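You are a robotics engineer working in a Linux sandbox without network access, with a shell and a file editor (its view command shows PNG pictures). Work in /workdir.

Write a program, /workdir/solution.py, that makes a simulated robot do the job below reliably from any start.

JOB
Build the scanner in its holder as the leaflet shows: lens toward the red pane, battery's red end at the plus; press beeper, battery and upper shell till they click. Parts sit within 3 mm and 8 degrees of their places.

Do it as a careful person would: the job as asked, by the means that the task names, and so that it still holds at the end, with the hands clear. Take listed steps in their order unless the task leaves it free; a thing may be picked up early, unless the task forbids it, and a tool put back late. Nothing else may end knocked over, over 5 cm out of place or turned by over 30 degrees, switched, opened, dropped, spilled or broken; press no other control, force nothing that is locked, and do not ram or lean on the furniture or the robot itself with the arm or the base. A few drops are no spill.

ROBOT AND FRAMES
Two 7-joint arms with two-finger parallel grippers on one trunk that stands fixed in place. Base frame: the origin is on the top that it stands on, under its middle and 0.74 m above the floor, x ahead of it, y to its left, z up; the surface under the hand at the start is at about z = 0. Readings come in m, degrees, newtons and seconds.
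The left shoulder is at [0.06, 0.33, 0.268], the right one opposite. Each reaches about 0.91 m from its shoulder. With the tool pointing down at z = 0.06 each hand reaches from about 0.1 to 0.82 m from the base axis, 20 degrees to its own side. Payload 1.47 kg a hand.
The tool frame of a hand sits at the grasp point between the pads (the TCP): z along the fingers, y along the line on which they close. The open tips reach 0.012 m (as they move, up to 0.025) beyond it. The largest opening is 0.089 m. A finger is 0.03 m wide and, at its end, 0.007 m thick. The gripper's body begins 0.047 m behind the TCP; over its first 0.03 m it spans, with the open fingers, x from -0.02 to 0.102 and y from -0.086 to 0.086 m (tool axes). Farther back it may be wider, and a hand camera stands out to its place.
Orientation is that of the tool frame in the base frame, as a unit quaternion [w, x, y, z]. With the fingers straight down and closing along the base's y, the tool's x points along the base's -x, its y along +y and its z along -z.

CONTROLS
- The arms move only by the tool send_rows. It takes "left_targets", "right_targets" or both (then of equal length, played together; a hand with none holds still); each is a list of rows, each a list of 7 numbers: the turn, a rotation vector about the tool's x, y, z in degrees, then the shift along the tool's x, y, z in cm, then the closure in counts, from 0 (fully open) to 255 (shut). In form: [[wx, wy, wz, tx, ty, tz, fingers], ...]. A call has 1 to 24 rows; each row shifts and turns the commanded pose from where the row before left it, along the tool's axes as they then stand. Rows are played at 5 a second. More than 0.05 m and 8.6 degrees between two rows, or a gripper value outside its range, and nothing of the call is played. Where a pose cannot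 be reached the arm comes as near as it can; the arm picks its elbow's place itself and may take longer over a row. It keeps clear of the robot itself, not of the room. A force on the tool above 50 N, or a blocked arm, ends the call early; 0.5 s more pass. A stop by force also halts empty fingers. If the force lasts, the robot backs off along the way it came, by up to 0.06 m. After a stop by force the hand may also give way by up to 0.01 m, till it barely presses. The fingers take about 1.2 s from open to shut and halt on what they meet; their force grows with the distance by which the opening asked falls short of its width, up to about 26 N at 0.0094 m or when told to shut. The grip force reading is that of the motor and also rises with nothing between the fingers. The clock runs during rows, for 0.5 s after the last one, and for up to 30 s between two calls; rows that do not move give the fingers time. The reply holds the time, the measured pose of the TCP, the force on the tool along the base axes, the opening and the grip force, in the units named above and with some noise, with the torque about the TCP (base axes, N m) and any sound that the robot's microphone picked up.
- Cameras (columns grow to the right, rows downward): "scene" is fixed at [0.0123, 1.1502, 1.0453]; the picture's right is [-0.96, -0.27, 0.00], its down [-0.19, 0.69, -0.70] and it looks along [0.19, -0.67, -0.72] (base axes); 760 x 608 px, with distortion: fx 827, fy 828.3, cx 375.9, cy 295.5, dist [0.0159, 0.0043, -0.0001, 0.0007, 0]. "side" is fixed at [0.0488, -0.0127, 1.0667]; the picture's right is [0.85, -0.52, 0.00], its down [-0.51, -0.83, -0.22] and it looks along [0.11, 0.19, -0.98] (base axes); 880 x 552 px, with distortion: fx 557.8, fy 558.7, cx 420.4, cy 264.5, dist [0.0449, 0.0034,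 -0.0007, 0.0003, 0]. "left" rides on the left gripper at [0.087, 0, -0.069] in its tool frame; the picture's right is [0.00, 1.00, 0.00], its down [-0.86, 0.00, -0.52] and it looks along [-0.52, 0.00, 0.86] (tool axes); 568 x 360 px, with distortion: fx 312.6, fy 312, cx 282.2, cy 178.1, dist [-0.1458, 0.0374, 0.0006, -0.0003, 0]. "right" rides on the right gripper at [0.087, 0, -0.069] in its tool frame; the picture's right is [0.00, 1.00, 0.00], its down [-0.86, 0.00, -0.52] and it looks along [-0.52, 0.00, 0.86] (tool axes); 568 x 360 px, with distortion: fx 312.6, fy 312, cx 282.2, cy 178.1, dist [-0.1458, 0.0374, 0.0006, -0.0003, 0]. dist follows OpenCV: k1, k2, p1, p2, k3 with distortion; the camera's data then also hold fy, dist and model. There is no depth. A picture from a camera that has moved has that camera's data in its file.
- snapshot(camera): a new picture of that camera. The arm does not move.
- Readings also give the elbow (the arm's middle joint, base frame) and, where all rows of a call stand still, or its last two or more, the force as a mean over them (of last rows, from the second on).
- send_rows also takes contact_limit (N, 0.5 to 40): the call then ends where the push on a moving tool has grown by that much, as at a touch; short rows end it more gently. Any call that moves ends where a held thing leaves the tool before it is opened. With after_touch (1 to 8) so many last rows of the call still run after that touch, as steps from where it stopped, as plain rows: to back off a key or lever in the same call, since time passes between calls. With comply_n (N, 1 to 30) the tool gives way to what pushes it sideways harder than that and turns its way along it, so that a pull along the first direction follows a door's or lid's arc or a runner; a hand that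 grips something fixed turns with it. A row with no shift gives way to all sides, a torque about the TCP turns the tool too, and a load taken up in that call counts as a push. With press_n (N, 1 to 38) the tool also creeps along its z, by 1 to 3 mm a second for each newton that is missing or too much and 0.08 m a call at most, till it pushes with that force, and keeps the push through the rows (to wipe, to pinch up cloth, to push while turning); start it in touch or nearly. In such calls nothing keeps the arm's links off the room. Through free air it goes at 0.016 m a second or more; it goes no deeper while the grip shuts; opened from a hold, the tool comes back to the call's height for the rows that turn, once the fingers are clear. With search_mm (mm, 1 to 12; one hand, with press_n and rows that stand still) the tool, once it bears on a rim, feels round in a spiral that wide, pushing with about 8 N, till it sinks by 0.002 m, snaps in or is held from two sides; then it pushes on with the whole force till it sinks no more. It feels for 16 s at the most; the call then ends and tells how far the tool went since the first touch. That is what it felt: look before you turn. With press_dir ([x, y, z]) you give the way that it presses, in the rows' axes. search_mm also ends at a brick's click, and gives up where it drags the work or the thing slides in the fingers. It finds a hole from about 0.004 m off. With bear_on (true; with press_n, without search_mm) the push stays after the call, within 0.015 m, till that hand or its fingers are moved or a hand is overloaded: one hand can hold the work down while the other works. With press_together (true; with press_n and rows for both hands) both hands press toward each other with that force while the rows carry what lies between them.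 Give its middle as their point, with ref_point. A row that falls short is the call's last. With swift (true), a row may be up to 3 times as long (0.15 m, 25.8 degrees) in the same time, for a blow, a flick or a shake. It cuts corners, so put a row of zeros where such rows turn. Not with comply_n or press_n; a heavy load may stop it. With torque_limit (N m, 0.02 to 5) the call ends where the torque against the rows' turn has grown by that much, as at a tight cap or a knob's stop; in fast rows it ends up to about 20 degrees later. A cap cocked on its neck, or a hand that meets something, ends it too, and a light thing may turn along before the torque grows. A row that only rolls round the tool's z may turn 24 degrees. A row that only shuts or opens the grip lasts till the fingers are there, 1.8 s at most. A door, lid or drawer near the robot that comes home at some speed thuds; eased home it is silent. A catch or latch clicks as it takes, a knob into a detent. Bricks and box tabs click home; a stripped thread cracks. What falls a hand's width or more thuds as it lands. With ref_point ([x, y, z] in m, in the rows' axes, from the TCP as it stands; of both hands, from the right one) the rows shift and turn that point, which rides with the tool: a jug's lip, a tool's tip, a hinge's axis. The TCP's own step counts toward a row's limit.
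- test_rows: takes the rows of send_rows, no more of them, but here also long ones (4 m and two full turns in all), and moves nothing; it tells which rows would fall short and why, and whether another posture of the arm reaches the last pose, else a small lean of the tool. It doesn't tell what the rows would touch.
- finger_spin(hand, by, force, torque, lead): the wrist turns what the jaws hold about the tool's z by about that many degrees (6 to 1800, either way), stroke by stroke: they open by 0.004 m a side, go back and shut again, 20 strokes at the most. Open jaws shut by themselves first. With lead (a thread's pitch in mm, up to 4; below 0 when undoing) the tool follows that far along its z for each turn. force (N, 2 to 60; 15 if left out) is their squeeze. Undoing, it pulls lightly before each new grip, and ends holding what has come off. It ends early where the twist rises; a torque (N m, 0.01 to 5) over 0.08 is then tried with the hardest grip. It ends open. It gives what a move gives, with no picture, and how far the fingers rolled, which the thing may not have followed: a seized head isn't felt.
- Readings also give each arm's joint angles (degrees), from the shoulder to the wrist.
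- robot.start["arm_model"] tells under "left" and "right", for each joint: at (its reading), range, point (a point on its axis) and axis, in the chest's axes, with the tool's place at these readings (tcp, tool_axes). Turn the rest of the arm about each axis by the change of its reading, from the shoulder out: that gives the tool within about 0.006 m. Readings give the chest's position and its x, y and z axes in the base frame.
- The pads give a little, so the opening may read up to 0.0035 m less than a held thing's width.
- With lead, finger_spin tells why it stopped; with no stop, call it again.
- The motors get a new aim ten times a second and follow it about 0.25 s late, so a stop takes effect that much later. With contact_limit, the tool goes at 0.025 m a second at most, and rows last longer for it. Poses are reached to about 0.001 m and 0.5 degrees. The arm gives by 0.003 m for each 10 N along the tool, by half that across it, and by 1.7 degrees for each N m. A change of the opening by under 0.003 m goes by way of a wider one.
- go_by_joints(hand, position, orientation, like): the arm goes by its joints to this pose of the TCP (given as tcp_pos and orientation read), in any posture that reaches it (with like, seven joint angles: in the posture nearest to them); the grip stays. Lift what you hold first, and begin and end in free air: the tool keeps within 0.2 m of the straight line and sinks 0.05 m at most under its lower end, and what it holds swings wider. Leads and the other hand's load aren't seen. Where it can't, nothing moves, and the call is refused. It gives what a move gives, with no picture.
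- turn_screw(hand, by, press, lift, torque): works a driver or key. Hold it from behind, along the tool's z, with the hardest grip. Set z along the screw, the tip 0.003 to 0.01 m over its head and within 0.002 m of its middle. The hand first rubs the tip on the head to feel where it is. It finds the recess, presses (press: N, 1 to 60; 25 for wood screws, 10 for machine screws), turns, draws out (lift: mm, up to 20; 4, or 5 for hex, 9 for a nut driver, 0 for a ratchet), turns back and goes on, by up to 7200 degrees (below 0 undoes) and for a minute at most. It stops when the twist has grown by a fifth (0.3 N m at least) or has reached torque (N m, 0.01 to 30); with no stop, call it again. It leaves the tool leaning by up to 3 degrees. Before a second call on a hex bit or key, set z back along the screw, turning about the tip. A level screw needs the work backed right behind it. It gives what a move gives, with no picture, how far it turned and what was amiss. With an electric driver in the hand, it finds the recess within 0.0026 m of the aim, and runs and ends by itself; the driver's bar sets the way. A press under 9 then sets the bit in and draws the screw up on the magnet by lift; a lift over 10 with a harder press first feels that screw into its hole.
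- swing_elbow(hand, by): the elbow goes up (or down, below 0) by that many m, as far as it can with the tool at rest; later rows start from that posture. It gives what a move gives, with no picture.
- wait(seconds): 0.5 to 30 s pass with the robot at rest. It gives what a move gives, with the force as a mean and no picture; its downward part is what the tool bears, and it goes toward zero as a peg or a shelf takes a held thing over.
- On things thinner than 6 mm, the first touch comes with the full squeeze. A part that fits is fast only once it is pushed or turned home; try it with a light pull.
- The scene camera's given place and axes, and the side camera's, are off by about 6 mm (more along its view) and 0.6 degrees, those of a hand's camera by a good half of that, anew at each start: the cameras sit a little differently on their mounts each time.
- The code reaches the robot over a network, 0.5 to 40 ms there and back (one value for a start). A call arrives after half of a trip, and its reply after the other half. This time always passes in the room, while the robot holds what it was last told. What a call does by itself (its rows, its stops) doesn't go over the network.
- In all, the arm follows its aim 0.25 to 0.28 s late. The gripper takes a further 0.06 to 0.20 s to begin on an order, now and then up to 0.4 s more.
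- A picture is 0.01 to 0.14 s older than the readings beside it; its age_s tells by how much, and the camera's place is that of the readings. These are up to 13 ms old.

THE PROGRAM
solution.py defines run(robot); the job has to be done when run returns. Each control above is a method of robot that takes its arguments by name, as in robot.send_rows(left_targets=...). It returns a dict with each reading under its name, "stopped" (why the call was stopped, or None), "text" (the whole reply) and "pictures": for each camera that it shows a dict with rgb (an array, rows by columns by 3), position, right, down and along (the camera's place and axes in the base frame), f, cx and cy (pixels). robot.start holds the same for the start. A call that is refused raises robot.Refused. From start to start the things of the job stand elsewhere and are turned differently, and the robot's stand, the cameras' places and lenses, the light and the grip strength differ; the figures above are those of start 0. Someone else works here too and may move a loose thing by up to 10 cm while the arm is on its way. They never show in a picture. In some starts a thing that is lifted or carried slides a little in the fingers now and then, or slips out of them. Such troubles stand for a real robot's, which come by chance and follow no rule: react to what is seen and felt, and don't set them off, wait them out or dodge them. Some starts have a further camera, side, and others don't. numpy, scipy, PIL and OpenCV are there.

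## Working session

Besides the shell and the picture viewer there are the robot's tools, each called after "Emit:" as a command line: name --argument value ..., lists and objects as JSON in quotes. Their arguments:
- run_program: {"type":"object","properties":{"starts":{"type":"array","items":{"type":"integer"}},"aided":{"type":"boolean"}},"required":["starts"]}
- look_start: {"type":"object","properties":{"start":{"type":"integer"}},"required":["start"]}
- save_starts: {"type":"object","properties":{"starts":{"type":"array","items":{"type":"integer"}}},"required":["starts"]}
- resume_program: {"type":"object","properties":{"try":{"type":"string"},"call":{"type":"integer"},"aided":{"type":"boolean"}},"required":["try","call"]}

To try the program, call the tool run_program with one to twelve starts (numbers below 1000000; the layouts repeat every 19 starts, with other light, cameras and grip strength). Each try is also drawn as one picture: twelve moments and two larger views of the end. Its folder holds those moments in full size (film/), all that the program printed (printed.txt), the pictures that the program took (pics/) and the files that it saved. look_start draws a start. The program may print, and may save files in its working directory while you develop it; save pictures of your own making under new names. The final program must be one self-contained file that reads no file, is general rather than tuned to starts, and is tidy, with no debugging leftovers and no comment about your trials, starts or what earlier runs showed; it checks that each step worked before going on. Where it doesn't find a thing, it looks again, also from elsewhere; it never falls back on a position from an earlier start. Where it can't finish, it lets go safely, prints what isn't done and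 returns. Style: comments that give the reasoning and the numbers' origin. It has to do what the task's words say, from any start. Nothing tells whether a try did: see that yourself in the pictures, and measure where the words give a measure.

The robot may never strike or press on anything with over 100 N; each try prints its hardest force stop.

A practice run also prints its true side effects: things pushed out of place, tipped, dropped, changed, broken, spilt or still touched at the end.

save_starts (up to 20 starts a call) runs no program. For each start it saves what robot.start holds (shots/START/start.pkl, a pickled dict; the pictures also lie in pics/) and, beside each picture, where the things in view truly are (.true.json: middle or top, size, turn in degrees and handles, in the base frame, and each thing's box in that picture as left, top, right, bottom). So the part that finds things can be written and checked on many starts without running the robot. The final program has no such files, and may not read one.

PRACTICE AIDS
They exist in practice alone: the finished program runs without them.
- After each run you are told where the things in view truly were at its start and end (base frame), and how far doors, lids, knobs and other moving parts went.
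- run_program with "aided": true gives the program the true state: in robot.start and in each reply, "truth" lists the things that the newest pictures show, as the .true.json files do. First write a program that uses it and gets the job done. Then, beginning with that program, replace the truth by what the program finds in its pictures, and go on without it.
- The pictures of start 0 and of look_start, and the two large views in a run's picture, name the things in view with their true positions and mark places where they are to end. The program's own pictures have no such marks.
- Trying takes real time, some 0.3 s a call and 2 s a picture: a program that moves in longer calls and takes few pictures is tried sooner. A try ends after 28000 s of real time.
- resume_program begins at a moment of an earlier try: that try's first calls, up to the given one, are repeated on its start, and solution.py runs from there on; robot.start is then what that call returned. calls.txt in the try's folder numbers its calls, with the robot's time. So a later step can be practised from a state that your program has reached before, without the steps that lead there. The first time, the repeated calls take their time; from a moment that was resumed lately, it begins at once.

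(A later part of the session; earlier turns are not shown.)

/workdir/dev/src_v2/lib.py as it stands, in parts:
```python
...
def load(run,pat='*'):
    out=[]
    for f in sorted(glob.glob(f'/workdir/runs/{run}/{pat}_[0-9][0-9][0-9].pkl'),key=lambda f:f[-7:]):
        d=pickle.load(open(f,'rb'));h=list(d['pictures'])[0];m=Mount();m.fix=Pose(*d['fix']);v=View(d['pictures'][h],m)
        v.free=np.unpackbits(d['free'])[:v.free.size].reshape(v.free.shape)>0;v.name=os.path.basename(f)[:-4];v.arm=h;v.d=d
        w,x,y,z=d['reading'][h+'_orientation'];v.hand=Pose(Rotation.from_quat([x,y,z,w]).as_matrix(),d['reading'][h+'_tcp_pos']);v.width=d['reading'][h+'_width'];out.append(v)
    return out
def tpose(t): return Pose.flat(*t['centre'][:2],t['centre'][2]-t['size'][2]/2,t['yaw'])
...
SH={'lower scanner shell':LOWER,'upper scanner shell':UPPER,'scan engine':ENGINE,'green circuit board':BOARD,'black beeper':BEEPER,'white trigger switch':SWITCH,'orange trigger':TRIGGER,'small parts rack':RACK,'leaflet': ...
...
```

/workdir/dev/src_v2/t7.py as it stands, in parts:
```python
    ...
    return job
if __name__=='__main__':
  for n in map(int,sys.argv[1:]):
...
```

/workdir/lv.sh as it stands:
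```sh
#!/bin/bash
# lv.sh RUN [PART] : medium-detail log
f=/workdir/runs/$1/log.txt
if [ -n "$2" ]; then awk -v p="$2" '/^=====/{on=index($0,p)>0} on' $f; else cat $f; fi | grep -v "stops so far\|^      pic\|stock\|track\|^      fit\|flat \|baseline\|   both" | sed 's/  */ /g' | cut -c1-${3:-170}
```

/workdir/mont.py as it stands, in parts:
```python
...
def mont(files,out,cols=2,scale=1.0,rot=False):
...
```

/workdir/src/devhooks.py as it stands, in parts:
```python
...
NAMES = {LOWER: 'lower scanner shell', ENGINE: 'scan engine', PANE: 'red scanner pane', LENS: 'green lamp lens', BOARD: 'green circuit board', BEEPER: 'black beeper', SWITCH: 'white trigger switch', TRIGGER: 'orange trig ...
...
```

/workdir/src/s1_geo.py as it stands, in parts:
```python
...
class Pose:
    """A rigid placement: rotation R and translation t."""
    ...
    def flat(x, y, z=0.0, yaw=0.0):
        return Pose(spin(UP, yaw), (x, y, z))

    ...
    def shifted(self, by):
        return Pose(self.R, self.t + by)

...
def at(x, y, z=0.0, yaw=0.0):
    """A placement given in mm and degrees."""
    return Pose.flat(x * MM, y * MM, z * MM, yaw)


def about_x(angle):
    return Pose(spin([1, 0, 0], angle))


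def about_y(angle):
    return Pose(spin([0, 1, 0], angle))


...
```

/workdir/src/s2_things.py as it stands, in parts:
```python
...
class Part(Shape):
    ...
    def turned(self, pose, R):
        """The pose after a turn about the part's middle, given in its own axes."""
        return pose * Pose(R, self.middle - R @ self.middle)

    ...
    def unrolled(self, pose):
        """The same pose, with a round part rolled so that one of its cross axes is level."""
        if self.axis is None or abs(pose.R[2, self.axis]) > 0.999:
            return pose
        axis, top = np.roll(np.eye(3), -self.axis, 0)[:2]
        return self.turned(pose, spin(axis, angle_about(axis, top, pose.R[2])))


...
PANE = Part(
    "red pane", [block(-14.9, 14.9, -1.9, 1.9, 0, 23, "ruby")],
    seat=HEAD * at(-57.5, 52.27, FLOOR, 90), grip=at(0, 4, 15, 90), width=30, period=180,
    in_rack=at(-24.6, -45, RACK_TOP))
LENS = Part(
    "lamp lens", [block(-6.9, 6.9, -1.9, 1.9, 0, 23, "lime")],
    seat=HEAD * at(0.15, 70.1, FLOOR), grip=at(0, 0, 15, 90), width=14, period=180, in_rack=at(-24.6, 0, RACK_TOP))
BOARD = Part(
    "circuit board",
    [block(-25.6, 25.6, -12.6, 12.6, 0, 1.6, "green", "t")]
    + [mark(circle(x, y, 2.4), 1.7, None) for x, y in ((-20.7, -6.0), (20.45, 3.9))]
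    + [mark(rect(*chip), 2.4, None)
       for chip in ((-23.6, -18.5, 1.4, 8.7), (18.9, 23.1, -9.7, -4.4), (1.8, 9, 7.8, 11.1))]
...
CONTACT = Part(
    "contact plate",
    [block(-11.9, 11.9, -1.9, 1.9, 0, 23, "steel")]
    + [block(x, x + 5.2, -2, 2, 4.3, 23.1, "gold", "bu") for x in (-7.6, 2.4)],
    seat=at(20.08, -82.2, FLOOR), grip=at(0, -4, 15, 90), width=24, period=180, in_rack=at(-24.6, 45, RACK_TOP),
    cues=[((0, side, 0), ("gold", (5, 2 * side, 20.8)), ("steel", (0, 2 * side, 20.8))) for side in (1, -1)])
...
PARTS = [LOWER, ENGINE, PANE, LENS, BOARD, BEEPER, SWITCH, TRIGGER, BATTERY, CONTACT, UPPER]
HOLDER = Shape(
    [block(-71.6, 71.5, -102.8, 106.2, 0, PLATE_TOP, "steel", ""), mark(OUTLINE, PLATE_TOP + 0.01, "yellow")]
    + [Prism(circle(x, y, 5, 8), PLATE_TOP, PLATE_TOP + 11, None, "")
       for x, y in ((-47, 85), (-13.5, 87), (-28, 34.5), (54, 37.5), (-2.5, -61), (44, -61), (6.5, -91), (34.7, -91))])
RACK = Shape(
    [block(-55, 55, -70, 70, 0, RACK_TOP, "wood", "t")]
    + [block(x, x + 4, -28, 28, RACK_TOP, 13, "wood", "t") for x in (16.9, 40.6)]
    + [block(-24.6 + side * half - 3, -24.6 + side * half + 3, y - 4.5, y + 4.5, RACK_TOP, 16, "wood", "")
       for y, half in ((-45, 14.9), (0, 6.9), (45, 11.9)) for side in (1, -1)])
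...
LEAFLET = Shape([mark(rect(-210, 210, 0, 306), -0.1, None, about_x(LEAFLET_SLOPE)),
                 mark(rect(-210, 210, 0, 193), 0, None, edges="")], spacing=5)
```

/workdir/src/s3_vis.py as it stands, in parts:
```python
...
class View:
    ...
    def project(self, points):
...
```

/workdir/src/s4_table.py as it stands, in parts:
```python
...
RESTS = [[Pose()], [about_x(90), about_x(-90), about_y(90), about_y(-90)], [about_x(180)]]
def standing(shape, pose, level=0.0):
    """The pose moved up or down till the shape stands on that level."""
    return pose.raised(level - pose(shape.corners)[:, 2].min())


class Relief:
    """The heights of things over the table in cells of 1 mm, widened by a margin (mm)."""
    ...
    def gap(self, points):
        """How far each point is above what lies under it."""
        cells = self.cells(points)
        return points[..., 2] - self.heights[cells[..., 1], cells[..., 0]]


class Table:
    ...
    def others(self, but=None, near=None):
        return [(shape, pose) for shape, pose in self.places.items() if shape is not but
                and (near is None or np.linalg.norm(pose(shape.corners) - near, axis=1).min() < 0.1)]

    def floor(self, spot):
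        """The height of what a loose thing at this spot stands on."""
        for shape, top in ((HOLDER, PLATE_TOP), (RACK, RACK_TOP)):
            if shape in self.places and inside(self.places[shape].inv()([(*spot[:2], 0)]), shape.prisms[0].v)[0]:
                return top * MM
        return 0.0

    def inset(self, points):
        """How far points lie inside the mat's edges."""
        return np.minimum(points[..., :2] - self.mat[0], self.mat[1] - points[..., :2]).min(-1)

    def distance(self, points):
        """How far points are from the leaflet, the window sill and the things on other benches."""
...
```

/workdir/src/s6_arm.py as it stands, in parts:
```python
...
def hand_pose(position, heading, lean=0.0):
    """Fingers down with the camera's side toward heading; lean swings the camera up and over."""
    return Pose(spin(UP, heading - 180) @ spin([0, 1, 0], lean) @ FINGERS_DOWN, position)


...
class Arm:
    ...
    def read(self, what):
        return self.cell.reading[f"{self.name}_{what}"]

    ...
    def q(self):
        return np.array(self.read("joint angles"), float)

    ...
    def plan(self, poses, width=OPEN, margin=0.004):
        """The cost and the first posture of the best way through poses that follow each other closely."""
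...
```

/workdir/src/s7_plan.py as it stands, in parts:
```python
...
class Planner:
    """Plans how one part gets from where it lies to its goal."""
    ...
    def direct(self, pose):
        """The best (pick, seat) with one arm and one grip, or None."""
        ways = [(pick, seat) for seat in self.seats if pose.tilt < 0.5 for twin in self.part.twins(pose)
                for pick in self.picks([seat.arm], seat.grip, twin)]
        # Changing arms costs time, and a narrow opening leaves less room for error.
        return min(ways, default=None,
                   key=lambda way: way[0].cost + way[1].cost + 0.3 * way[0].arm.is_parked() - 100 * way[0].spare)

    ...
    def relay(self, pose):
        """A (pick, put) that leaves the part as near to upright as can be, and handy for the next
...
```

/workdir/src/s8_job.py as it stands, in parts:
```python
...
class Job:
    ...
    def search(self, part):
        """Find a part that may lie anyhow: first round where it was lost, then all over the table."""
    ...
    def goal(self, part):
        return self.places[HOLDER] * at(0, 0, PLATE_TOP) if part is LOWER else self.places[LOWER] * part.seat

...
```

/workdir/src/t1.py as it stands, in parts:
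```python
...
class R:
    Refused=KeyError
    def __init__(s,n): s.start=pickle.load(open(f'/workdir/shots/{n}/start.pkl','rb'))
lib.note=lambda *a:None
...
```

```bash
cd /workdir; ./lv.sh 038_start51 "" 150 | grep -v "REFUSED\|confirm 0.[6-9]" | head -120
```

```text
 mat [ -85. -625. 725. 735.]
 leaflet 0.93 [473.67 66.87 0. ] yaw -88.1 tilt 0.0
 holder 1.73 [303.81 48.62 -0. ] yaw -90.2 tilt 0.0
 calibrated right 5 [305.01 48.88 0. ] yaw -90.1 tilt 0.0 0.88 mount [ 0.07 -0.21 -1.6 ] [-0.08 -0.14 0.23]
 calibrated left 5 [304.68 49.61 -0. ] yaw -89.4 tilt 0.0 0.88 mount [4.8 2.51 2.58] [ 0.29 0.37 -0.94]
===== lower shell call 52 clock 64.9 cpu 21
 direct right 0.3 1.7 spare 0.016
 shut 36.1 of 36.0 [ 0.38 0.38 -0.52] False
 FORCED DROP share 0.63 lean 2 at [261.9 101.6 124.5]
Trying again: the lower shell slipped out of the fingers.
 peaks [0.46 0.43 0.13 0.13 0.1 0.09]
 search lower shell at [257.8 140.33 15.94] views 4 0.54 [292.36 83.99 9.72] yaw -169.7 tilt 15.1 <err [ -6.93 -11.65 -2.71] yaw -11.7 tilt 0>
 search lower shell at [297.66 60.61 31.89] views 4 0.80 [294.54 106. 12. ] yaw -161.2 tilt 0.0 <err [-7.25 9.02 -0. ] yaw -3.2 tilt 0>
 peaks [0.43 0.41 0.19 0.19 0.09 0.08]
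 search lower shell at [154.17 387.47 23.92] views 2 0.43 [260.79 434.81 32.18] yaw -33.4 tilt 176.0 <err [-41.06 338.52 -1.8 ] yaw 124.6 tilt 0>
 search lower shell at [249.83 371.52 31.89] views 4 0.43 [213.71 394.14 12.07] yaw -96.6 tilt 9.2 <err [-88.86 298.98 -0.1 ] yaw 61.4 tilt 0>
Trying again: the lower shell was not found.
 peaks [0.46 0.43 0.13 0.13 0.1 0.07]
 search lower shell at [265.78 132.36 23.92] views 4 0.60 [275.03 67.16 30.68] yaw -106.7 tilt 175.6 <err [-26.58 -29.33 -3.3 ] yaw 51.3 tilt 0>
 search lower shell at [297.66 60.61 31.89] views 4 0.77 [298. 107.61 18.41] yaw -160.1 tilt 15.7 <err [-6.52 9.44 6.05] yaw -2.1 tilt 0>
 peaks [0.45 0.35 0.21 0.19 0.11 0.09]
 search lower shell at [162.14 387.47 31.89] views 2 0.41 [227.28 390.87 51.68] yaw 87.7 tilt 139.4 <err [-73.38 301.06 20.46] yaw -114.3 tilt 0>
 search lower shell at [249.83 363.55 31.89] views 4 0.42 [218.67 375.22 36.77] yaw -105.5 tilt 175.5 <err [-83.48 277.17 2.82] yaw 52.5 tilt 0>
Trying again: the lower shell was not found.
 peaks [0.46 0.43 0.13 0.12 0.1 0.08]
 search lower shell at [265.78 132.36 23.92] views 4 0.55 [291.88 114.16 14.32] yaw -166.8 tilt 10.6 <err [-11.61 16.05 2.17] yaw -8.8 tilt 0>
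 search lower shell at [297.66 60.61 31.89] views 4 1.00 [298.81 103.27 12. ] yaw -156.6 tilt 0.0 <err [-2.99 6.3 -0. ] yaw 1.4 tilt 0>
 peaks [0.44 0.35 0.2 0.2 0.07 0.07]
 search lower shell at [162.14 387.47 23.92] views 2 0.36 [225.4 392.92 52.96] yaw 83.2 tilt 140.7 <err [-74.56 302.75 21.58] yaw -118.8 tilt 0>
 search lower shell at [241.86 371.52 31.89] views 4 0.41 [221.57 395.42 32.65] yaw 120.4 tilt 174.1 <err [-80.02 297.59 -1.31] yaw -81.6 tilt 0>
 search lower shell at [ -5.28 -417.72 15.94] views 2 0.21 [-103.32 -416.91 42.94] yaw -6.2 tilt 137.2 <err [-412.66 -513.8 11.74] yaw 151.8 tilt 0>
 direct left 0.0 0.1 spare 0.016
 shut 36.1 of 36.0 [-0.58 0.81 0.04] False
 hold 0.84 slide 0.0 width 36.1 true [1.18 0.18 0.54] tilt 0
 landed [-0.1 -0.18 6.38]
 heights [ 6.38 -0.17] clicked False true [ 0.21 0.21 -0.17] tilt 0
 shell 0.68 [-0.09 -0.15 -0. ] yaw 0.4 tilt 0.0
 inspect lower shell 0.68 [-0.03 -0.06 -0.22] yaw 0.3 tilt 0.1 <err [-0.35 -0.15 -0. ] yaw 0.8 tilt 0>
===== scan engine call 298 clock 623.7 cpu 263
 direct left 0.9 0.9 spare 0.016
 confirm 0.07 -0.28 <err [-44.85 -59.75 0.05] yaw -2.1 tilt 0>
 moved
 peaks [0.33 0.21 0.21 0.2 0.2 0.18]
 search scan engine at [ 301.93 -234.52 7.1 ] views 4 0.83 [ 301.07 -248.65 10.75] yaw 178.0 tilt 90.0 <err [ 0.71 -0.62 -0.25] yaw -1.0 tilt 0>
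 search scan engine at [383.58 13.97 17.75] views 4 0.37 [368.67 13.65 24.78] yaw -31.4 tilt 18.3 <err [ 64. 250.64 24.21] yaw 149.6 tilt 0>
 search scan engine at [195.44 6.87 7.1 ] views 4 0.28 [191.86 26.08 12.5 ] yaw 77.3 tilt 58.6 <err [-105.51 254.26 7.08] yaw -101.7 tilt 0>
 peaks [0.31 0.18 0.18 0.16 0.16 0.16]
 search scan engine at [ -42.4 -383.61 7.1 ] views 2 0.24 [ -22.24 -388.08 28.52] yaw -150.2 tilt 73.1 <err [-321.73 -140.57 20.58] yaw 30.8 tilt 0>
Trying again: the scan engine was not found.
 peaks [0.31 0.21 0.19 0.19 0.19 0.17]
 search scan engine at [ 305.48 -234.52 7.1 ] views 4 1.51 [ 301.11 -237.7 -0. ] yaw 178.4 tilt 0.0 <err [ 0.36 -0.71 0.05] yaw -0.6 tilt 0>
 direct right 0.4 0.0 spare 0.016
 shut 21.4 of 20.6 [0.38 0.05 0.23] False
 FORCED DROP share 0.27 lean 7 at [ 336.1 -162.2 125.3]
Trying again: the scan engine slipped out of the fingers.
 peaks [0.37 0.3 0.2 0.2 0.19 0.19]
 search scan engine at [ 330.33 -159.97 10.65] views 4 1.44 [ 328.29 -158.02 -0. ] yaw -165.0 tilt 0.0 <err [0.53 0.04 0.05] yaw 1.0 tilt 0>
 direct right 0.1 0.0 spare 0.016
 shut 20.8 of 20.6 [0.42 0.11 0.23] False
 hold 0.82 slide -0.0 width 20.8 true [ 0.66 -0.46 0.05] tilt 0
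 shell 0.81 [-0.17 0.63 -0. ] yaw -0.4 tilt 0.0
 landed [0.22 0.6 0.4 ]
 heights [0.4] clicked False true [ 0.86 -0.3 0.25] tilt 0
 shell 0.68 [-0.24 0.33 0. ] yaw -0.5 tilt 0.0
 inspect scan engine 0.78 [-0.28 -0.27 0.65] yaw 1.7 tilt 1.7 <err [ 0.45 0.25 -0.15] yaw 0.3 tilt 0>
===== red pane call 449 clock 905.4 cpu 357
 direct right 0.0 0.0 spare 0.016
 shut 30.1 of 30.0 [-0.66 0.18 0.51] False
 FORCED DROP share 0.96 lean 14 at [360.5 93.4 125.3]
Trying again: the red pane slipped out of the fingers.
 peaks [0.2 0.17 0.15 0.14 0.12 0.09]
 search red pane at [429.5 -19.5 3.5] views 4 1.06 [435.4 -4.63 1.9 ] yaw 87.9 tilt 90.0 <err [-0.09 -1.21 -0.1 ] yaw -0.1 tilt 90>
Trying again: neither arm can take the red pane where it lies.
 peaks [0.24 0.24 0.13 0.11 0.1 0.09]
 search red pane at [433. -12.5 3.5] views 4 0.86 [412.36 -3.86 1.9 ] yaw -92.0 tilt 90.0 <err [-0.15 -1.26 -0.1 ] yaw -0.0 tilt 90>
 search red pane at [429.5 8.5 3.5] views 4 0.98 [411.96 -3.54 1.9 ] yaw 87.7 tilt 90.0 <err [-0.55 -0.99 -0.1 ] yaw -0.3 tilt 90>
 peaks [0.22 0.21 0.1 0.08 0.08 0.07]
 search red pane at [296.5 26. 21. ] views 4 0.49 [288.75 22.7 15.8 ] yaw 91.2 tilt 67.8 <err [-124.6 25.79 18.14] yaw 3.2 tilt 90>
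 search red pane at [ 188. -103.5 17.5] views 4 0.53 [ 172.15 -122.89 14.27] yaw -23.5 tilt 86.4 <err [-247.36 -109.32 12.99] yaw 68.5 tilt 90>
Trying again: neither arm can take the red pane where it lies.
 look 2 of 3
 peaks [0.26 0.23 0.2 0.13 0.11 0.1 ]
 search red pane at [433. -16. 3.5] views 4 0.95 [435.05 -4.48 1.9 ] yaw -91.9 tilt 90.0 <err [-0.45 -1.11 -0.1 ] yaw 0.1 tilt 90>
 search red pane at [429.5 8.5 3.5] views 4 0.93 [411.71 -3.37 1.9 ] yaw 88.0 tilt 90.0 <err [-0.8 -0.78 -0.1 ] yaw -0.0 tilt 90>
 search red pane at [422.5 1.5 24.5] views 4 1.08 [412.11 -3.5 1.9 ] yaw -92.9 tilt 90.0 <err [-0.41 -1.09 -0.1 ] yaw -0.9 tilt 90>
 peaks [0.22 0.19 0.18 0.17 0.1 0.09]
 search red pane at [296.5 26. 21. ] views 4 0.53 [308.59 23.43 28.29] yaw 91.6 tilt 121.7 <err [-125.19 26.21 20.23] yaw 3.6 tilt 90>
 search red pane at [ 188. -103.5 17.5] views 4 0.52 [ 168.31 -111.01 15.69] yaw -117.9 tilt 91.7 <err [-245.56 -113.44 13.34] yaw -25.9 tilt 90>
 look 1 of 2
 search red pane at [ 9.5 -285.5 3.5] views 2 0.33 [ 18.46 -298.65 43.61] yaw -0.9 tilt 92.4 <err [-394.16 -294.01 41.14] yaw -88.9 tilt 90>
Trying again: neither arm can take the red pane where it lies.
 peaks [0.24 0.24 0.15 0.12 0.11 0.09]
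 search red pane at [429.5 8.5 3.5] views 4 0.90 [412.35 -3.31 1.9 ] yaw 87.4 tilt 90.0 <err [-0.16 -0.84 -0.1 ] yaw -0.6 tilt 90>
 search red pane at [433. -12.5 3.5] views 4 1.00 [412.24 -3.5 1.9 ] yaw 87.4 tilt 90.0 <err [-0.27 -1.02 -0.1 ] yaw -0.6 tilt 90>
 search red pane at [415.5 -9. 17.5] views 4 1.05 [435.03 -4.5 1.9 ] yaw -91.7 tilt 90.0 <err [-0.47 -1.16 -0.1 ] yaw 0.3 tilt 90>
 peaks [0.18 0.15 0.11 0.08 0.07 0.07]
 search red pane at [296.5 26. 21. ] views 4 0.50 [306.86 31.53 36.43] yaw -19.1 tilt 123.0 <err [-125.54 29.8 28.16] yaw 72.9 tilt 90>
 search red pane at [ 188. -103.5 17.5] views 4 0.50 [ 171.95 -122.63 13.72] yaw -23.2 tilt 85.7 <err [-247.57 -109.08 12.57] yaw 68.8 tilt 90>
 search red pane at [ 23.5 -226. 3.5] views 2 0.37 [ 18.87 -251.11 34.68] yaw -156.4 tilt 148.8 <err [-403.41 -253.81 22.84] yaw -64.4 tilt 90>
Trying again: neither arm can take the red pane where it lies.
 peaks [0.25 0.22 0.16 0.13 0.11 0.1 ]
 search red pane at [429.5 8.5 3.5] views 4 1.01 [412.06 -3.48 1.9 ] yaw 87.7 tilt 90.0 <err [-0.45 -0.94 -0.1 ] yaw -0.3 tilt 90>
 search red pane at [429.5 -16. 3.5] views 4 1.04 [411.91 -3.28 1.9 ] yaw -92.7 tilt 90.0 <err [-0.61 -0.82 -0.1 ] yaw -0.7 tilt 90>
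 search red pane at [415.5 -5.5 17.5] views 4 1.09 [435.18 -4.47 1.9 ] yaw 87.6 tilt 90.0 <err [-0.31 -0.98 -0.1 ] yaw -0.4 tilt 90>
 peaks [0.23 0.2 0.1 0.08 0.07 0.07]
 search red pane at [296.5 26. 21. ] views 4 0.49 [291.56 24.39 27.53] yaw 60.8 tilt 88.4 <err [-121.41 30.6 25.86] yaw -27.2 tilt 90>
 search red pane at [ 191.5 -107. 17.5] views 4 0.51 [ 168.3 -111.22 15.86] yaw 62.3 tilt 93.5 <err [-245.59 -113.66 13.16] yaw -25.7 tilt 90>
Trying again: neither arm can take the red pane where it lies.
 peaks [0.26 0.22 0.13 0.11 0.11 0.09]
 search red pane at [433. -16. 3.5] views 4 1.05 [435.22 -4.59 1.9 ] yaw -92.8 tilt 90.0 <err [-0.26 -1.04 -0.1 ] yaw -0.8 tilt 90>
 search red pane at [429.5 8.5 3.5] views 4 0.99 [412.06 -3.53 1.9 ] yaw 87.2 tilt 90.0 <err [-0.45 -1.09 -0.1 ] yaw -0.8 tilt 90>
 peaks [0.23 0.19 0.1 0.08 0.07 0.07]
 search red pane at [300. 26. 21.] views 4 0.50 [313.28 28.18 25.46] yaw 143.0 tilt 82.7 <err [-121.99 29.47 24.92] yaw 55.0 tilt 90>
 search red pane at [ 188. -103.5 17.5] views 4 0.52 [ 171.13 -121.91 12.93] yaw -24.0 tilt 84.1 <err [-248.4 -108.38 12.11] yaw 68.0 tilt 90>
 search red pane at [ -1. -292.5 3.5] views 2 0.47 [ 10.12 -284.93 36.86] yaw -151.4 tilt 126.0 <err [-404.59 -282.38 28.09] yaw -59.4 tilt 90>
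 search red pane at [-39.5 54. 3.5] views 2 0.34 [-26.37 25.24 26.8 ] yaw -171.4 tilt 89.9 <err [-444.33 38.02 24.82] yaw -79.4 tilt 90>
Stopped: neither arm can take the red pane where it lies.
Trying again: the left arm finds no clear way.
Not fitted: red pane, lamp lens, circuit board, beeper, trigger switch, trigger, battery, contact plate, upper shell.
END clock cpu 711
```

View /workdir/runs/038_start51/film.png

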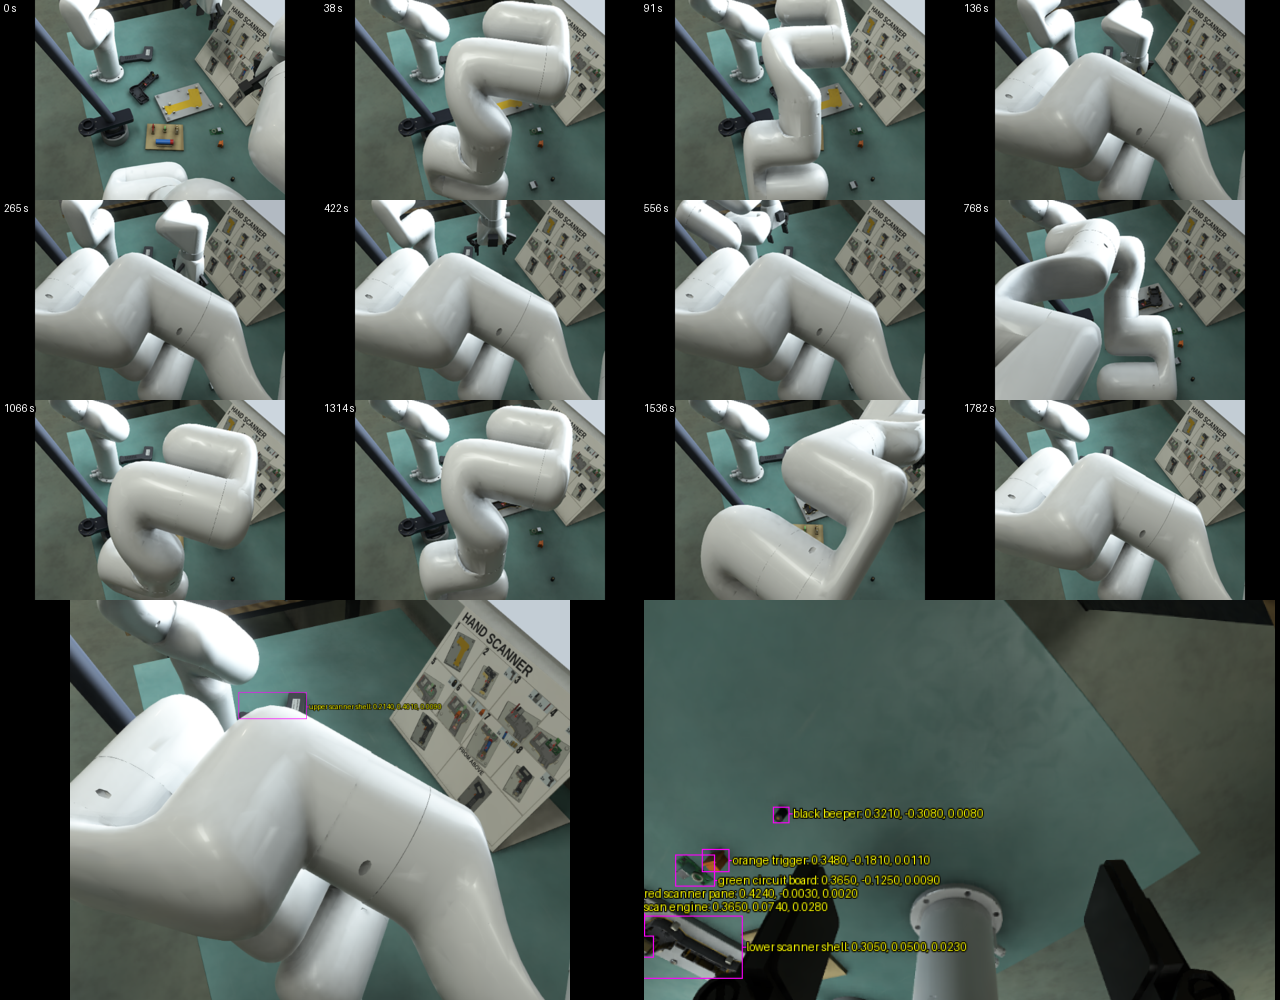

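```bash
cd /workdir; ./lv.sh 038_start52 "" 150 | grep -v "REFUSED\|confirm 0.[6-9]\|peaks\|shut\|shell 0\|landed\|direct\|moved\|inspect.*tilt [0-9]*>$\|hold 0.[6-9]" | head -110
```

```text
 mat [ -90. -625. 725. 730.]
 leaflet 0.93 [509.72 84.44 0. ] yaw -93.8 tilt 0.0
 holder 1.64 [309.96 48.76 0. ] yaw -90.2 tilt 0.0
 calibrated right 5 [305.76 50.71 0. ] yaw -90.4 tilt 0.0 0.94 mount [ 3.62 -6.23 -0.59] [-0.24 -0.17 0.36]
 calibrated left 5 [305.74 50.17 -0. ] yaw -89.9 tilt 0.0 0.94 mount [-0.1 -0.8 6.9] [-0.19 -0.02 -0.43]
===== lower shell call 51 clock 65.9 cpu 18
 FORCED DROP share 0.68 lean 8 at [295.2 95.1 124.7]
Trying again: the lower shell slipped out of the fingers.
 search lower shell at [340.5 108.44 31.89] views 4 1.12 [299.09 101.28 13.12] yaw -68.0 tilt 12.9 <err [-1.09 1.94 -2.2 ] yaw 0.0 tilt 16>
 relay right 0.0 w 35.8 [280.54 81.85 57.38] yaw 22.5 tilt 167.7 -> 0.0 [290. 240. 0.] yaw 120.0 tilt 0.0
 put [0.42 1.13 1.24] true [ 0.78 -0.05 -2.25] tilt 4
 hold 0.57 slide 1.3 width 35.9 true [-0.87 -0.13 1.96] tilt 3
 heights [5.35 0.33] clicked False true [-0.53 0.02 0.33] tilt 0
===== scan engine call 138 clock 232.4 cpu 46
 FORCED DROP share 0.14 lean 18 at [255. -58.1 124.8]
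Trying again: the scan engine slipped out of the fingers.
 search scan engine at [332.43 -60.57 7.1 ] views 4 1.18 [340.7 -60.16 10.75] yaw 78.1 tilt 90.0 <err [-0.16 -0.12 -0.25] yaw 1.1 tilt 90>
 relay left 0.2 w 21.1 [319.02 -55.83 41.01] yaw -11.9 tilt 165.0 -> 0.0 [290. -90. 0.] yaw 120.0 tilt 0.0
 put [-0.1 -0.42 -1.3 ] true [ 0.12 0.26 -0.41] tilt 20
 heights [0.14] clicked False true [-0.6 -0.61 -0.01] tilt 0
===== red pane call 223 clock 370.1 cpu 70
 FORCED DROP share 0.13 lean 16 at [ 357.9 -142.9 124.7]
Trying again: the red pane slipped out of the fingers.
 search red pane at [295. -89.5 3.5] views 4 1.26 [ 277.81 -106.37 1.9 ] yaw 99.3 tilt 90.0 <err [ 0.16 0.49 -0.1 ] yaw 0.3 tilt 90>
 relay left 0.2 w 29.8 [ 275.51 -106.75 29.39] yaw 9.3 tilt 145.0 -> 0.2 [290. -90. 0.] yaw 120.0 tilt 0.0
 put [ 1.49 0.35 -0.39] true [ 0.29 0.12 -0.55] tilt 0
 confirm 0.45 0.00 <err [8.45 5.81 9.5 ] yaw 0.5 tilt 90>
 search red pane at [284.5 -79. 3.5] views 4 1.31 [288.72 -91.03 1.9 ] yaw 120.4 tilt 90.0 <err [ 0.64 0.79 -0.1 ] yaw 0.4 tilt 90>
 relay left 0.2 w 29.8 [310.71 -78.11 29.27] yaw -149.6 tilt 145.0 -> 0.2 [290. -90. 0.] yaw -60.0 tilt 0.0
 put [ 0.6 -0.08 0.71] true [-0.58 0.31 1.03] tilt 1
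 heights [0.27] clicked False true [-0.53 -0.04 -0.43] tilt 1
===== lamp lens call 355 clock 577.2 cpu 99
 FORCED DROP share 0.98 lean 4 at [374.2 27.1 125.3]
Trying again: the lamp lens slipped out of the fingers.
 search lamp lens at [295. -2. 17.5] views 4 1.27 [286.01 -3.88 13.9 ] yaw -87.4 tilt 90.0 <err [ 0.5 0.65 -0.1 ] yaw -0.4 tilt 90>
 relay right 0.1 w 23.0 [297.67 -6.95 37.69] yaw -87.0 tilt 180.0 -> 0.2 [290. -90. 1.9] yaw 90.0 tilt 90.0
 put [0.9 0.7 0.51] true [-0.56 0.57 -0.04] tilt 90
 relay left 0.2 w 13.8 [316.37 -89.44 29.35] yaw 180.0 tilt 145.0 -> 0.2 [290. -90. 0.] yaw -60.0 tilt 0.0
 call 425 go_by_joints stopped (left hand): the held thing left the tool; the commanded pose is now the measured one ['heard: thud']
Trying again: the lamp lens slipped out of the fingers.
 search lamp lens at [312.5 -93. 7. ] views 4 1.45 [306.89 -87.59 6.9 ] yaw -39.2 tilt 90.0 <err [-0.2 0.14 -0.1 ] yaw -0.2 tilt 90>
 relay left 0.0 w 3.8 [ 327.1 -104.07 30.65] yaw 140.8 tilt 155.0 -> 0.1 [290. -90. 0.] yaw -150.0 tilt 0.0
 put [ 0.46 -0.33 1. ] true [0.04 0.18 0.17] tilt 170
 call 487 send_rows ['the left tool went since the first touch: [0.0013, -0.001, 0.0]']
 probe [0.21 1.44 0. ]
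 heights [10.7 0. ] clicked False true [0.06 0.07 0.3 ] tilt 179
===== circuit board call 498 clock 831.0 cpu 142
 FORCED DROP share 0.37 lean 18 at [206.9 -65.2 125.4]
Trying again: the circuit board slipped out of the fingers.
 search circuit board at [200.5 -93. 7. ] views 4 1.19 [191.84 -90.89 -0. ] yaw 161.3 tilt 0.0 <err [ 0.84 0.11 -0.5 ] yaw 0.3 tilt 0>
 heights [0.04] clicked False true [-0.05 0.34 -0.66] tilt 0
===== beeper call 563 clock 928.5 cpu 160
 relay left 0.4 w 10.9 [ 179.36 -251.35 30.06] yaw 169.8 tilt 155.0 -> 0.0 [290. -90. 0.] yaw -60.0 tilt 0.0
 put [ 1.32 -1.98 0.14] true [-0.83 -0.08 0.46] tilt 0
 FORCED DROP share 0.24 lean 12 at [306.3 -62.4 125.1]
Trying again: the beeper slipped out of the fingers.
 search beeper at [288. -68.5 3.5] views 4 1.50 [281.2 -68.44 5.45] yaw -173.8 tilt 90.0 <err [ 1.2 0.43 -0.55] yaw -1.8 tilt 90>
 relay left 0.0 w 10.9 [298.43 -66.57 29.01] yaw 6.2 tilt 138.0 -> 0.2 [290. -90. 0.] yaw -30.0 tilt 0.0
 put [ 1.7 -0.17 -0.18] true [ 0.54 -0.11 1.15] tilt 13
 confirm 0.49 -0.20 <err [-0.94 -1.27 2.05] yaw 1.7 tilt 90>
 search beeper at [ 305.5 -100. 3.5] views 4 1.56 [296.39 -94.47 5.45] yaw 147.7 tilt 90.0 <err [ 1.19 0.23 -0.55] yaw 2.7 tilt 90>
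 relay right 0.3 w 10.9 [ 311.04 -103.73 29.01] yaw -32.3 tilt 138.0 -> 0.2 [290. -90. 0.] yaw 30.0 tilt 0.0
 put [ 0.7 -0.83 -0.18] true [ 0.76 -0.19 -0.17] tilt 12
 confirm 0.43 -0.19 <err [ 4.27 -1.98 2.05] yaw 10.9 tilt 90>
 search beeper at [298.5 -86. 3.5] views 4 1.60 [294.02 -88.61 5.45] yaw -148.3 tilt 90.0 <err [ 0.87 0.61 -0.55] yaw 0.7 tilt 90>
 relay left 0.0 w 10.9 [308.77 -79.51 29.01] yaw 31.7 tilt 138.0 -> 0.2 [290. -90. 0.] yaw -30.0 tilt 0.0
 put [ 0.3 0.43 -0.18] true [0.37 0.62 1.86] tilt 13
 call 739 send_rows ['heard: snap']
 heights [0.38] clicked True true [-0.37 -0.16 -0.17] tilt 0
 press 10 [ 0.08 -0.09 -0.3 ] clicked True
===== trigger switch call 753 clock 1284.3 cpu 240
 FORCED DROP share 0.97 lean 24 at [339.9 17. 125.2]
Trying again: the trigger switch slipped out of the fingers.
 search trigger switch at [277.5 5. 17.5] views 4 1.21 [279.94 9.38 16.6 ] yaw -106.2 tilt 90.0 <err [ 0. 0.29 -0.4 ] yaw 77.8 tilt 90>
 relay left 0.0 w 14.0 [271.71 -18.87 41.15] yaw 73.8 tilt 155.0 -> 0.0 [290. -90. 0.] yaw -150.0 tilt 0.0
 put [0.99 0.87 1.08] true [-0.35 0.29 0.53] tilt 10
 heights [4.49 0.09] clicked False true [-0.31 0.38 0.39] tilt 1
===== trigger call 843 clock 1443.8 cpu 273
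 FORCED DROP share 0.12 lean 11 at [446.8 43.8 124.7]
Trying again: the trigger slipped out of the fingers.
 search trigger at [438.5 155.5 10.5] views 4 1.61 [427.64 163.02 6.06] yaw 168.9 tilt 89.7 <err [ 0.34 0.82 -0.02] yaw -72.1 tilt 90>
 relay right 0.0 w 22.0 [437.45 158.38 36.24] yaw 61.6 tilt 179.7 -> 0.0 [350. 180. 8.7] yaw 30.0 tilt 90.0
 put [-0.74 0.95 -1.48] true [-1.38 -0.48 -0.87] tilt 91
 relay left 0.2 w 21.6 [326.13 166.8 34.88] yaw 30.0 tilt 155.0 -> 0.5 [320. 180. 0.] yaw -90.0 tilt 0.0
 confirm 0.46 0.00 <err [-3.21 -0.08 2.55] yaw 7.7 tilt 90>
 search trigger at [340.5 180. 7. ] views 4 1.53 [349.22 182.82 6.24] yaw 47.6 tilt 90.2 <err [0.69 0.31 0.06] yaw -72.4 tilt 90>
 relay right 0.6 w 21.6 [327.47 181.03 35.01] yaw -40.7 tilt 149.7 -> 0.3 [320. 180. 0.] yaw -150.0 tilt 0.0
 put [ 0.49 -0.04 -0.5 ] true [0.06 0.3 0.11] tilt 10
 call 966 send_rows stopped in row 2 (right hand): it sank and bears again, or is held from two sides; the commanded pose is now t ['the right tool we
 probe [ 1.08 -0.78 0.11]
 heights [11.51 0.11] clicked False true [-0.56 0.1 -0.09] tilt 0
===== battery call 977 clock 1689.0 cpu 331
 FORCED DROP share 0.46 lean 2 at [362.9 -87.1 125.1]
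 call 990 send_rows ['heard: thud']
Trying again: the battery slipped out of the fingers.
 search battery at [344. -96.5 10.5] views 4 2.08 [365.76 -93.15 0. ] yaw -78.6 tilt 0.0 <err [-0.24 0.85 0. ] yaw -0.6 tilt 16>
 call 1025 send_rows stopped in row 6 (right hand): the held thing left the tool; the commanded pose is now the measured one []
Trying again: the battery slipped out of the fingers.
 search battery at [337. -89.5 10.5] views 4 2.10 [360.09 -82.69 0. ] yaw -76.0 tilt 0.0 <err [0.09 0.31 0. ] yaw 0.0 tilt 71>
 heights [6.2 4.1] clicked False true [-0.49 0.16 -0.3 ] tilt 75
 press 10 [0.34 1. 4. ] clicked False
 call 1073 send_rows ['heard: snap']
 press 16 [0.04 1.8 0.5 ] clicked True
===== contact plate call 1082 clock 1847.0 cpu 356
 FORCED DROP share 0.16 lean 10 at [ 386. -119.2 125.2]
Trying again: the contact plate slipped out of the fingers.
 search contact plate at [400. -93. 3.5] views 4 1.74 [406.68 -97.82 2. ] yaw 106.3 tilt 90.0 <err [ 0.59 0.94 -0. ] yaw -0.7 tilt 90>
 relay left 0.0 w 23.0 [393.96 -95.29 25.89] yaw -73.7 tilt 180.0 -> 0.0 [260. -90. 2.] yaw -150.0 tilt 90.0
 put [ 0.45 0.66 -0.49] true [-0.24 -0.54 0.11] tilt 90
 relay left 0.2 w 23.8 [ 273.47 -111.53 29.51] yaw 120.0 tilt 145.0 -> 0.2 [230. -90. 0.] yaw 90.0 tilt 0.0
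```

```bash
cd /workdir/src; cat > t31.py <<'E'
from lib import *
ims=[]
for run,name,part in (('038_start52','redpane',PANE),('038_start52','lamplens',LENS),('038_start52','contactplate',CONTACT)):
    V=[v for v in load(run,name) if v.d['caller'] in('confirm',)]
    for v in V[:8]:
        t=v.d['truth'][NAMES[part]];uv=v.project(np.array(t['centre']))
        im=cv2.getRectSubPix(v.rgb[...,::-1].copy(),(76,76),tuple(map(float,uv)))
        ims.append(cv2.resize((255*(im/255.)**.6).astype(np.uint8),None,fx=3,fy=3,interpolation=cv2.INTER_CUBIC))
    ims+= [ims[-1]*0]*(-len(ims)%8)
mont(ims,'/tmp/a.png',8)
E
python3 t31.py
```

```text
(no output)
```

View /tmp/a.png

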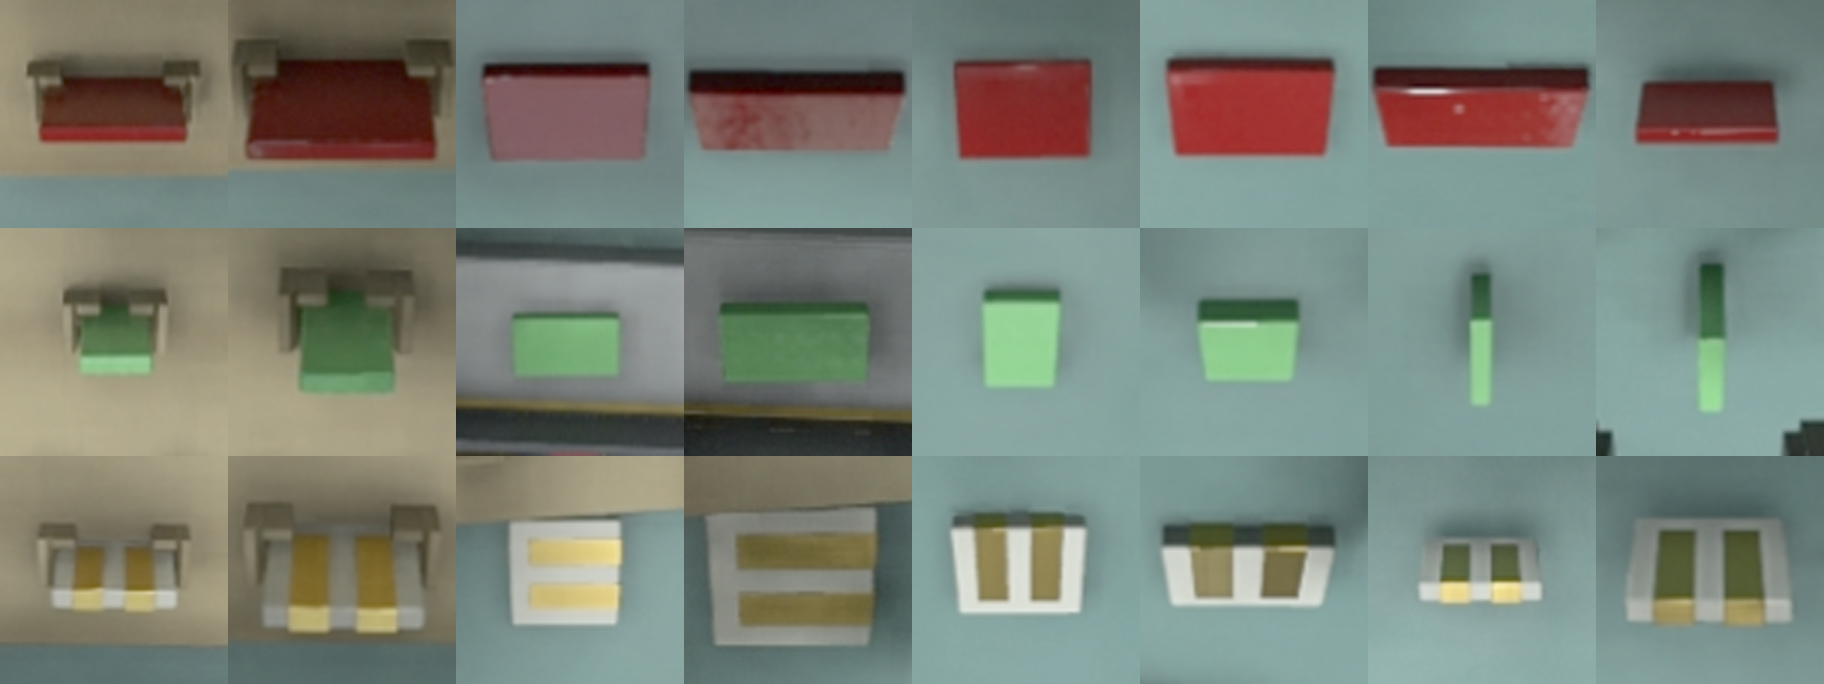

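```bash
cd /workdir/src; cat > t32.py <<'E'
from lib import *
import lib,json
lib.note=lambda *a:None
class R:
    Refused=KeyError
    def __init__(s,n): s.start=pickle.load(open(f'/workdir/shots/{n}/start.pkl','rb'))
HY={0:250,6:250,16:250,18:250,3:-50,9:-50,11:0}
def truth(n):
    T={}
    for f in glob.glob(f'/workdir/shots/{n}/pics/*.true.json'):
        d=json.load(open(f));d=d if isinstance(d,list) else d.get('things',d)
        for t in d: T[t['name']]=t
    return T
def scene(n,part):
    job=Job(R(n));T=truth(n)
    for a in job.arms: a.rest=a.plan([hand_pose((0.26,0.53*a.side,0.25),45*a.side)])[1]
    P=job.places
    for k,t in T.items():
        if k in SH: P[SH[k]]=tpose(t)*(at(0,-96.5) if k=='leaflet' else Pose());
    for s in list(P):
        if s in SH.values(): P[s]=Pose.flat(*P[s].t[:2],0,P[s].yaw)
    for p in PARTS:
        if p.in_rack: P[p]=P[RACK]*p.in_rack
    hy=HY.get(n,50);P[HOLDER]=at(306,hy,0,-90);far=0.675 if n in(5,10,11,15) else 0.73
    job.table.mat=np.array([(far-.815,hy/1000-.68),(far,hy/1000+.68)])
    for p in PARTS[:PARTS.index(part)]: P[p]=job.goal(p);job.done.add(p)
    return job
def scatter(job,part,rng):
    a=job.places.pop(part).t;b=job.goal(part).t;rel=Relief(job.table.others(part),0)
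    while True:
        xy=a+(b-a)*rng.random()+rng.normal(size=3)*.05
        rests=[r for st in RESTS for r in st];area=np.array([part.size.prod()/(part.size@abs(r.R[2])) for r in rests])**2
        rest=rests[rng.choice(6,p=area/area.sum())]
        if part is BOARD: rest=[Pose(),Pose(),about_y(150),about_x(180),about_x(108)][rng.integers(5)]
        pose=Pose.flat(0,0,0,rng.uniform(0,360))*rest;pose=pose.shifted(xy-pose(part.middle))
        pose=standing(part,pose,job.table.floor(xy))
        if rel.gap(pose(part.points)).min()>-.0003 and job.table.distance(pose(part.points)).min()>0.002 and job.table.inset(xy)>.05: return part.unrolled(pose)
if __name__=='__main__':
    ims=[];tot=Counter();bad=Counter()
    for seed in range(int(sys.argv[1]),int(sys.argv[2])):
        rng=np.random.default_rng(seed);n=seed%19;part=PARTS[1:10][seed%9]
        job=scene(n,part);pose=job.places[part]=scatter(job,part,rng);t0=time.time()
        pl=Planner(job.cell,part,job.goal(part));poses=[pose]+[part.turned(pose,about_x(180).R)]*(part in(PANE,LENS))
        ok=any(pl.direct(p) or pl.relay(p) for p in poses);tot[part.name]+=1
        if not ok:
            bad[part.name]+=1;m=pose(part.middle)
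            near=sorted((np.linalg.norm(q(s.points)[:,None,:2]-pose(part.corners)[:,:2],axis=2).min(),getattr(s,'name',{HOLDER:'holder',RACK:'rack',LEAFLET:'leaflet'}.get(s,'fixed'))) for s,q in job.table.others(part) if s is not HOLDER)
            print(seed,n,part.name,np.round(m*1000),f'yaw {pose.yaw:.0f} tilt {pose.tilt:.0f} {time.time()-t0:.0f}s',[(k,round(d*1000)) for d,k in near[:2]],flush=True)
    print(tot,bad)
E
python3 - <<'E'
import json,glob
f=glob.glob('/workdir/shots/3/pics/*.true.json')[0];print(open(f).read()[:400])
E
grep -h "   holder 1" ../runs/019*/log.txt ../runs/038*/log.txt | cut -c1-50; (timeout 500 python3 t32.py 0 120 > /tmp/o1 2>&1 & timeout 500 python3 t32.py 120 240 > /tmp/o2 2>&1; wait); cat /tmp/o1 /tmp/o2
```

```text
{"time_s": 0.0, "things": [{"name": "lower scanner shell", "centre": [0.393, 0.109, 0.011], "size": [0.104, 0.175, 0.022], "yaw": 86.0, "tilt": 0, "foot_top_z": [0.0, 0.022], "box": [278, 181, 342, 281]}, {"name": "red scanner pane", "centre": [0.301, -0.217, 0.02], "size": [0.03, 0.004, 0.023], "yaw": -74.0, "tilt": 0, "foot_top_z": [0.008, 0.031], "box": [503, 256, 522, 269]}, {"name": "green la
   holder 1.73 [303.81  48.62  -0.  ] yaw -90.2 ti
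   holder 1.64 [309.96  48.76   0.  ] yaw -90.2 ti
Counter({'scan engine': 14, 'red pane': 14, 'lamp lens': 14, 'circuit board': 13, 'beeper': 13, 'trigger switch': 13, 'trigger': 13, 'battery': 13, 'contact plate': 13}) Counter()
214 5 battery [257.  65.  21.] yaw -102 tilt 0 3s [('lower shell', 2), ('trigger', 21)]
238 10 beeper [ 428. -122.    5.] yaw 12 tilt 90 6s [('leaflet', 3), ('trigger switch', 15)]
Counter({'circuit board': 14, 'beeper': 14, 'trigger switch': 14, 'trigger': 13, 'battery': 13, 'contact plate': 13, 'scan engine': 13, 'red pane': 13, 'lamp lens': 13}) Counter({'battery': 1, 'beeper': 1})grep: ../runs/019*/log.txt: No such file or directory
```

```bash
cd /workdir; python3 - <<'E'
import glob,re
for f in sorted(glob.glob('runs/*/log.txt')):
    L=[l for l in open(f) if 'stops so far' not in l]
    for i,l in enumerate(L):
        if 'slipped out' in l and not any('FORCED' in x for x in L[max(0,i-3):i]):
            prev=[x for x in L[max(0,i-4):i] if 'left the tool' in x];before=[x.split()[0] for x in L[max(0,i-4):i] if not x.strip().startswith(('call','pic'))]
            nxt=next((x for x in L[i:] if x.startswith('   search')),'')
            m=re.search(r'(\d\.\d\d) \[(.*?)\].*tilt (\d+)>',nxt)
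            print(f[5:-8],l[18:-29],'|',' '.join(prev[-1].split()[2:7]) if prev else '',before[-1:],'|',m and (m[1],[round(float(x)) for x in m[2].split()],m[3]))
E
```

```text
025_start31 trigger switch | go_by_joints stopped (left hand): the ['baseline'] | ('0.95', [221, -15, 12], '90')
025_start32 scan engine | send_rows stopped in row 3 ['baseline'] | ('0.54', [228, -15, 12], '116')
025_start34 scan engine |  ['baseline'] | ('1.16', [218, 51, 0], '0')
025_start34 scan engine | send_rows stopped in row 6 ['baseline'] | ('1.24', [217, 52, 0], '0')
025_start34 beeper | send_rows stopped in row 5 ['baseline'] | ('1.10', [419, -139, 0], '90')
025_start35 trigger |  ['Trying'] | ('1.64', [190, 357, 0], '0')
025_start35 upper shell | go_by_joints stopped (left hand): the ['baseline'] | ('1.72', [90, 602, 0], '0')
025_start35 upper shell | go_by_joints stopped (left hand): the ['baseline'] | ('1.53', [322, 453, 0], '0')
031_start19 battery | send_rows stopped in row 4 ['baseline'] | ('1.29', [268, 230, 19], '13')
031_start19 battery | go_by_joints stopped (right hand): the ['baseline'] | ('1.41', [433, 141, 8], '8')
031_start20 upper shell | send_rows stopped in row 6 ['baseline'] | ('1.65', [288, 482, 0], '0')
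034_start38 upper shell | send_rows stopped in row 6 ['baseline'] | ('1.65', [434, 563, 0], '0')
034_start42 scan engine | go_by_joints stopped (right hand): the ['baseline'] | ('1.18', [136, -12, 11], '90')
034_start43 beeper | go_by_joints stopped (left hand): the ['baseline'] | ('1.40', [347, -246, 5], '90')
035_start41 lower shell | go_by_joints stopped (left hand): the ['baseline'] | ('0.87', [311, 14, 12], '10')
035_start41 circuit board | go_by_joints stopped (right hand): the ['baseline'] | ('1.03', [287, -344, 15], '150')
035_start41 beeper | go_by_joints stopped (left hand): the ['baseline'] | ('1.49', [272, -132, 5], '90')
035_start41 trigger switch |  ['baseline'] | ('1.70', [264, -266, 7], '90')
035_start42 trigger |  ['baseline'] | ('1.60', [477, -281, 8], '90')
035_start47 trigger switch | go_by_joints stopped (left hand): the ['baseline'] | ('1.66', [419, -225, 0], '0')
037_start41 circuit board | send_rows stopped in row 1 ['baseline'] | ('1.40', [323, 118, -1], '0')
038_start52 lamp lens | go_by_joints stopped (left hand): the ['baseline'] | ('1.45', [307, -88, 7], '90')
038_start52 battery | send_rows stopped in row 6 ['baseline'] | ('2.10', [360, -83, 0], '71')
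```

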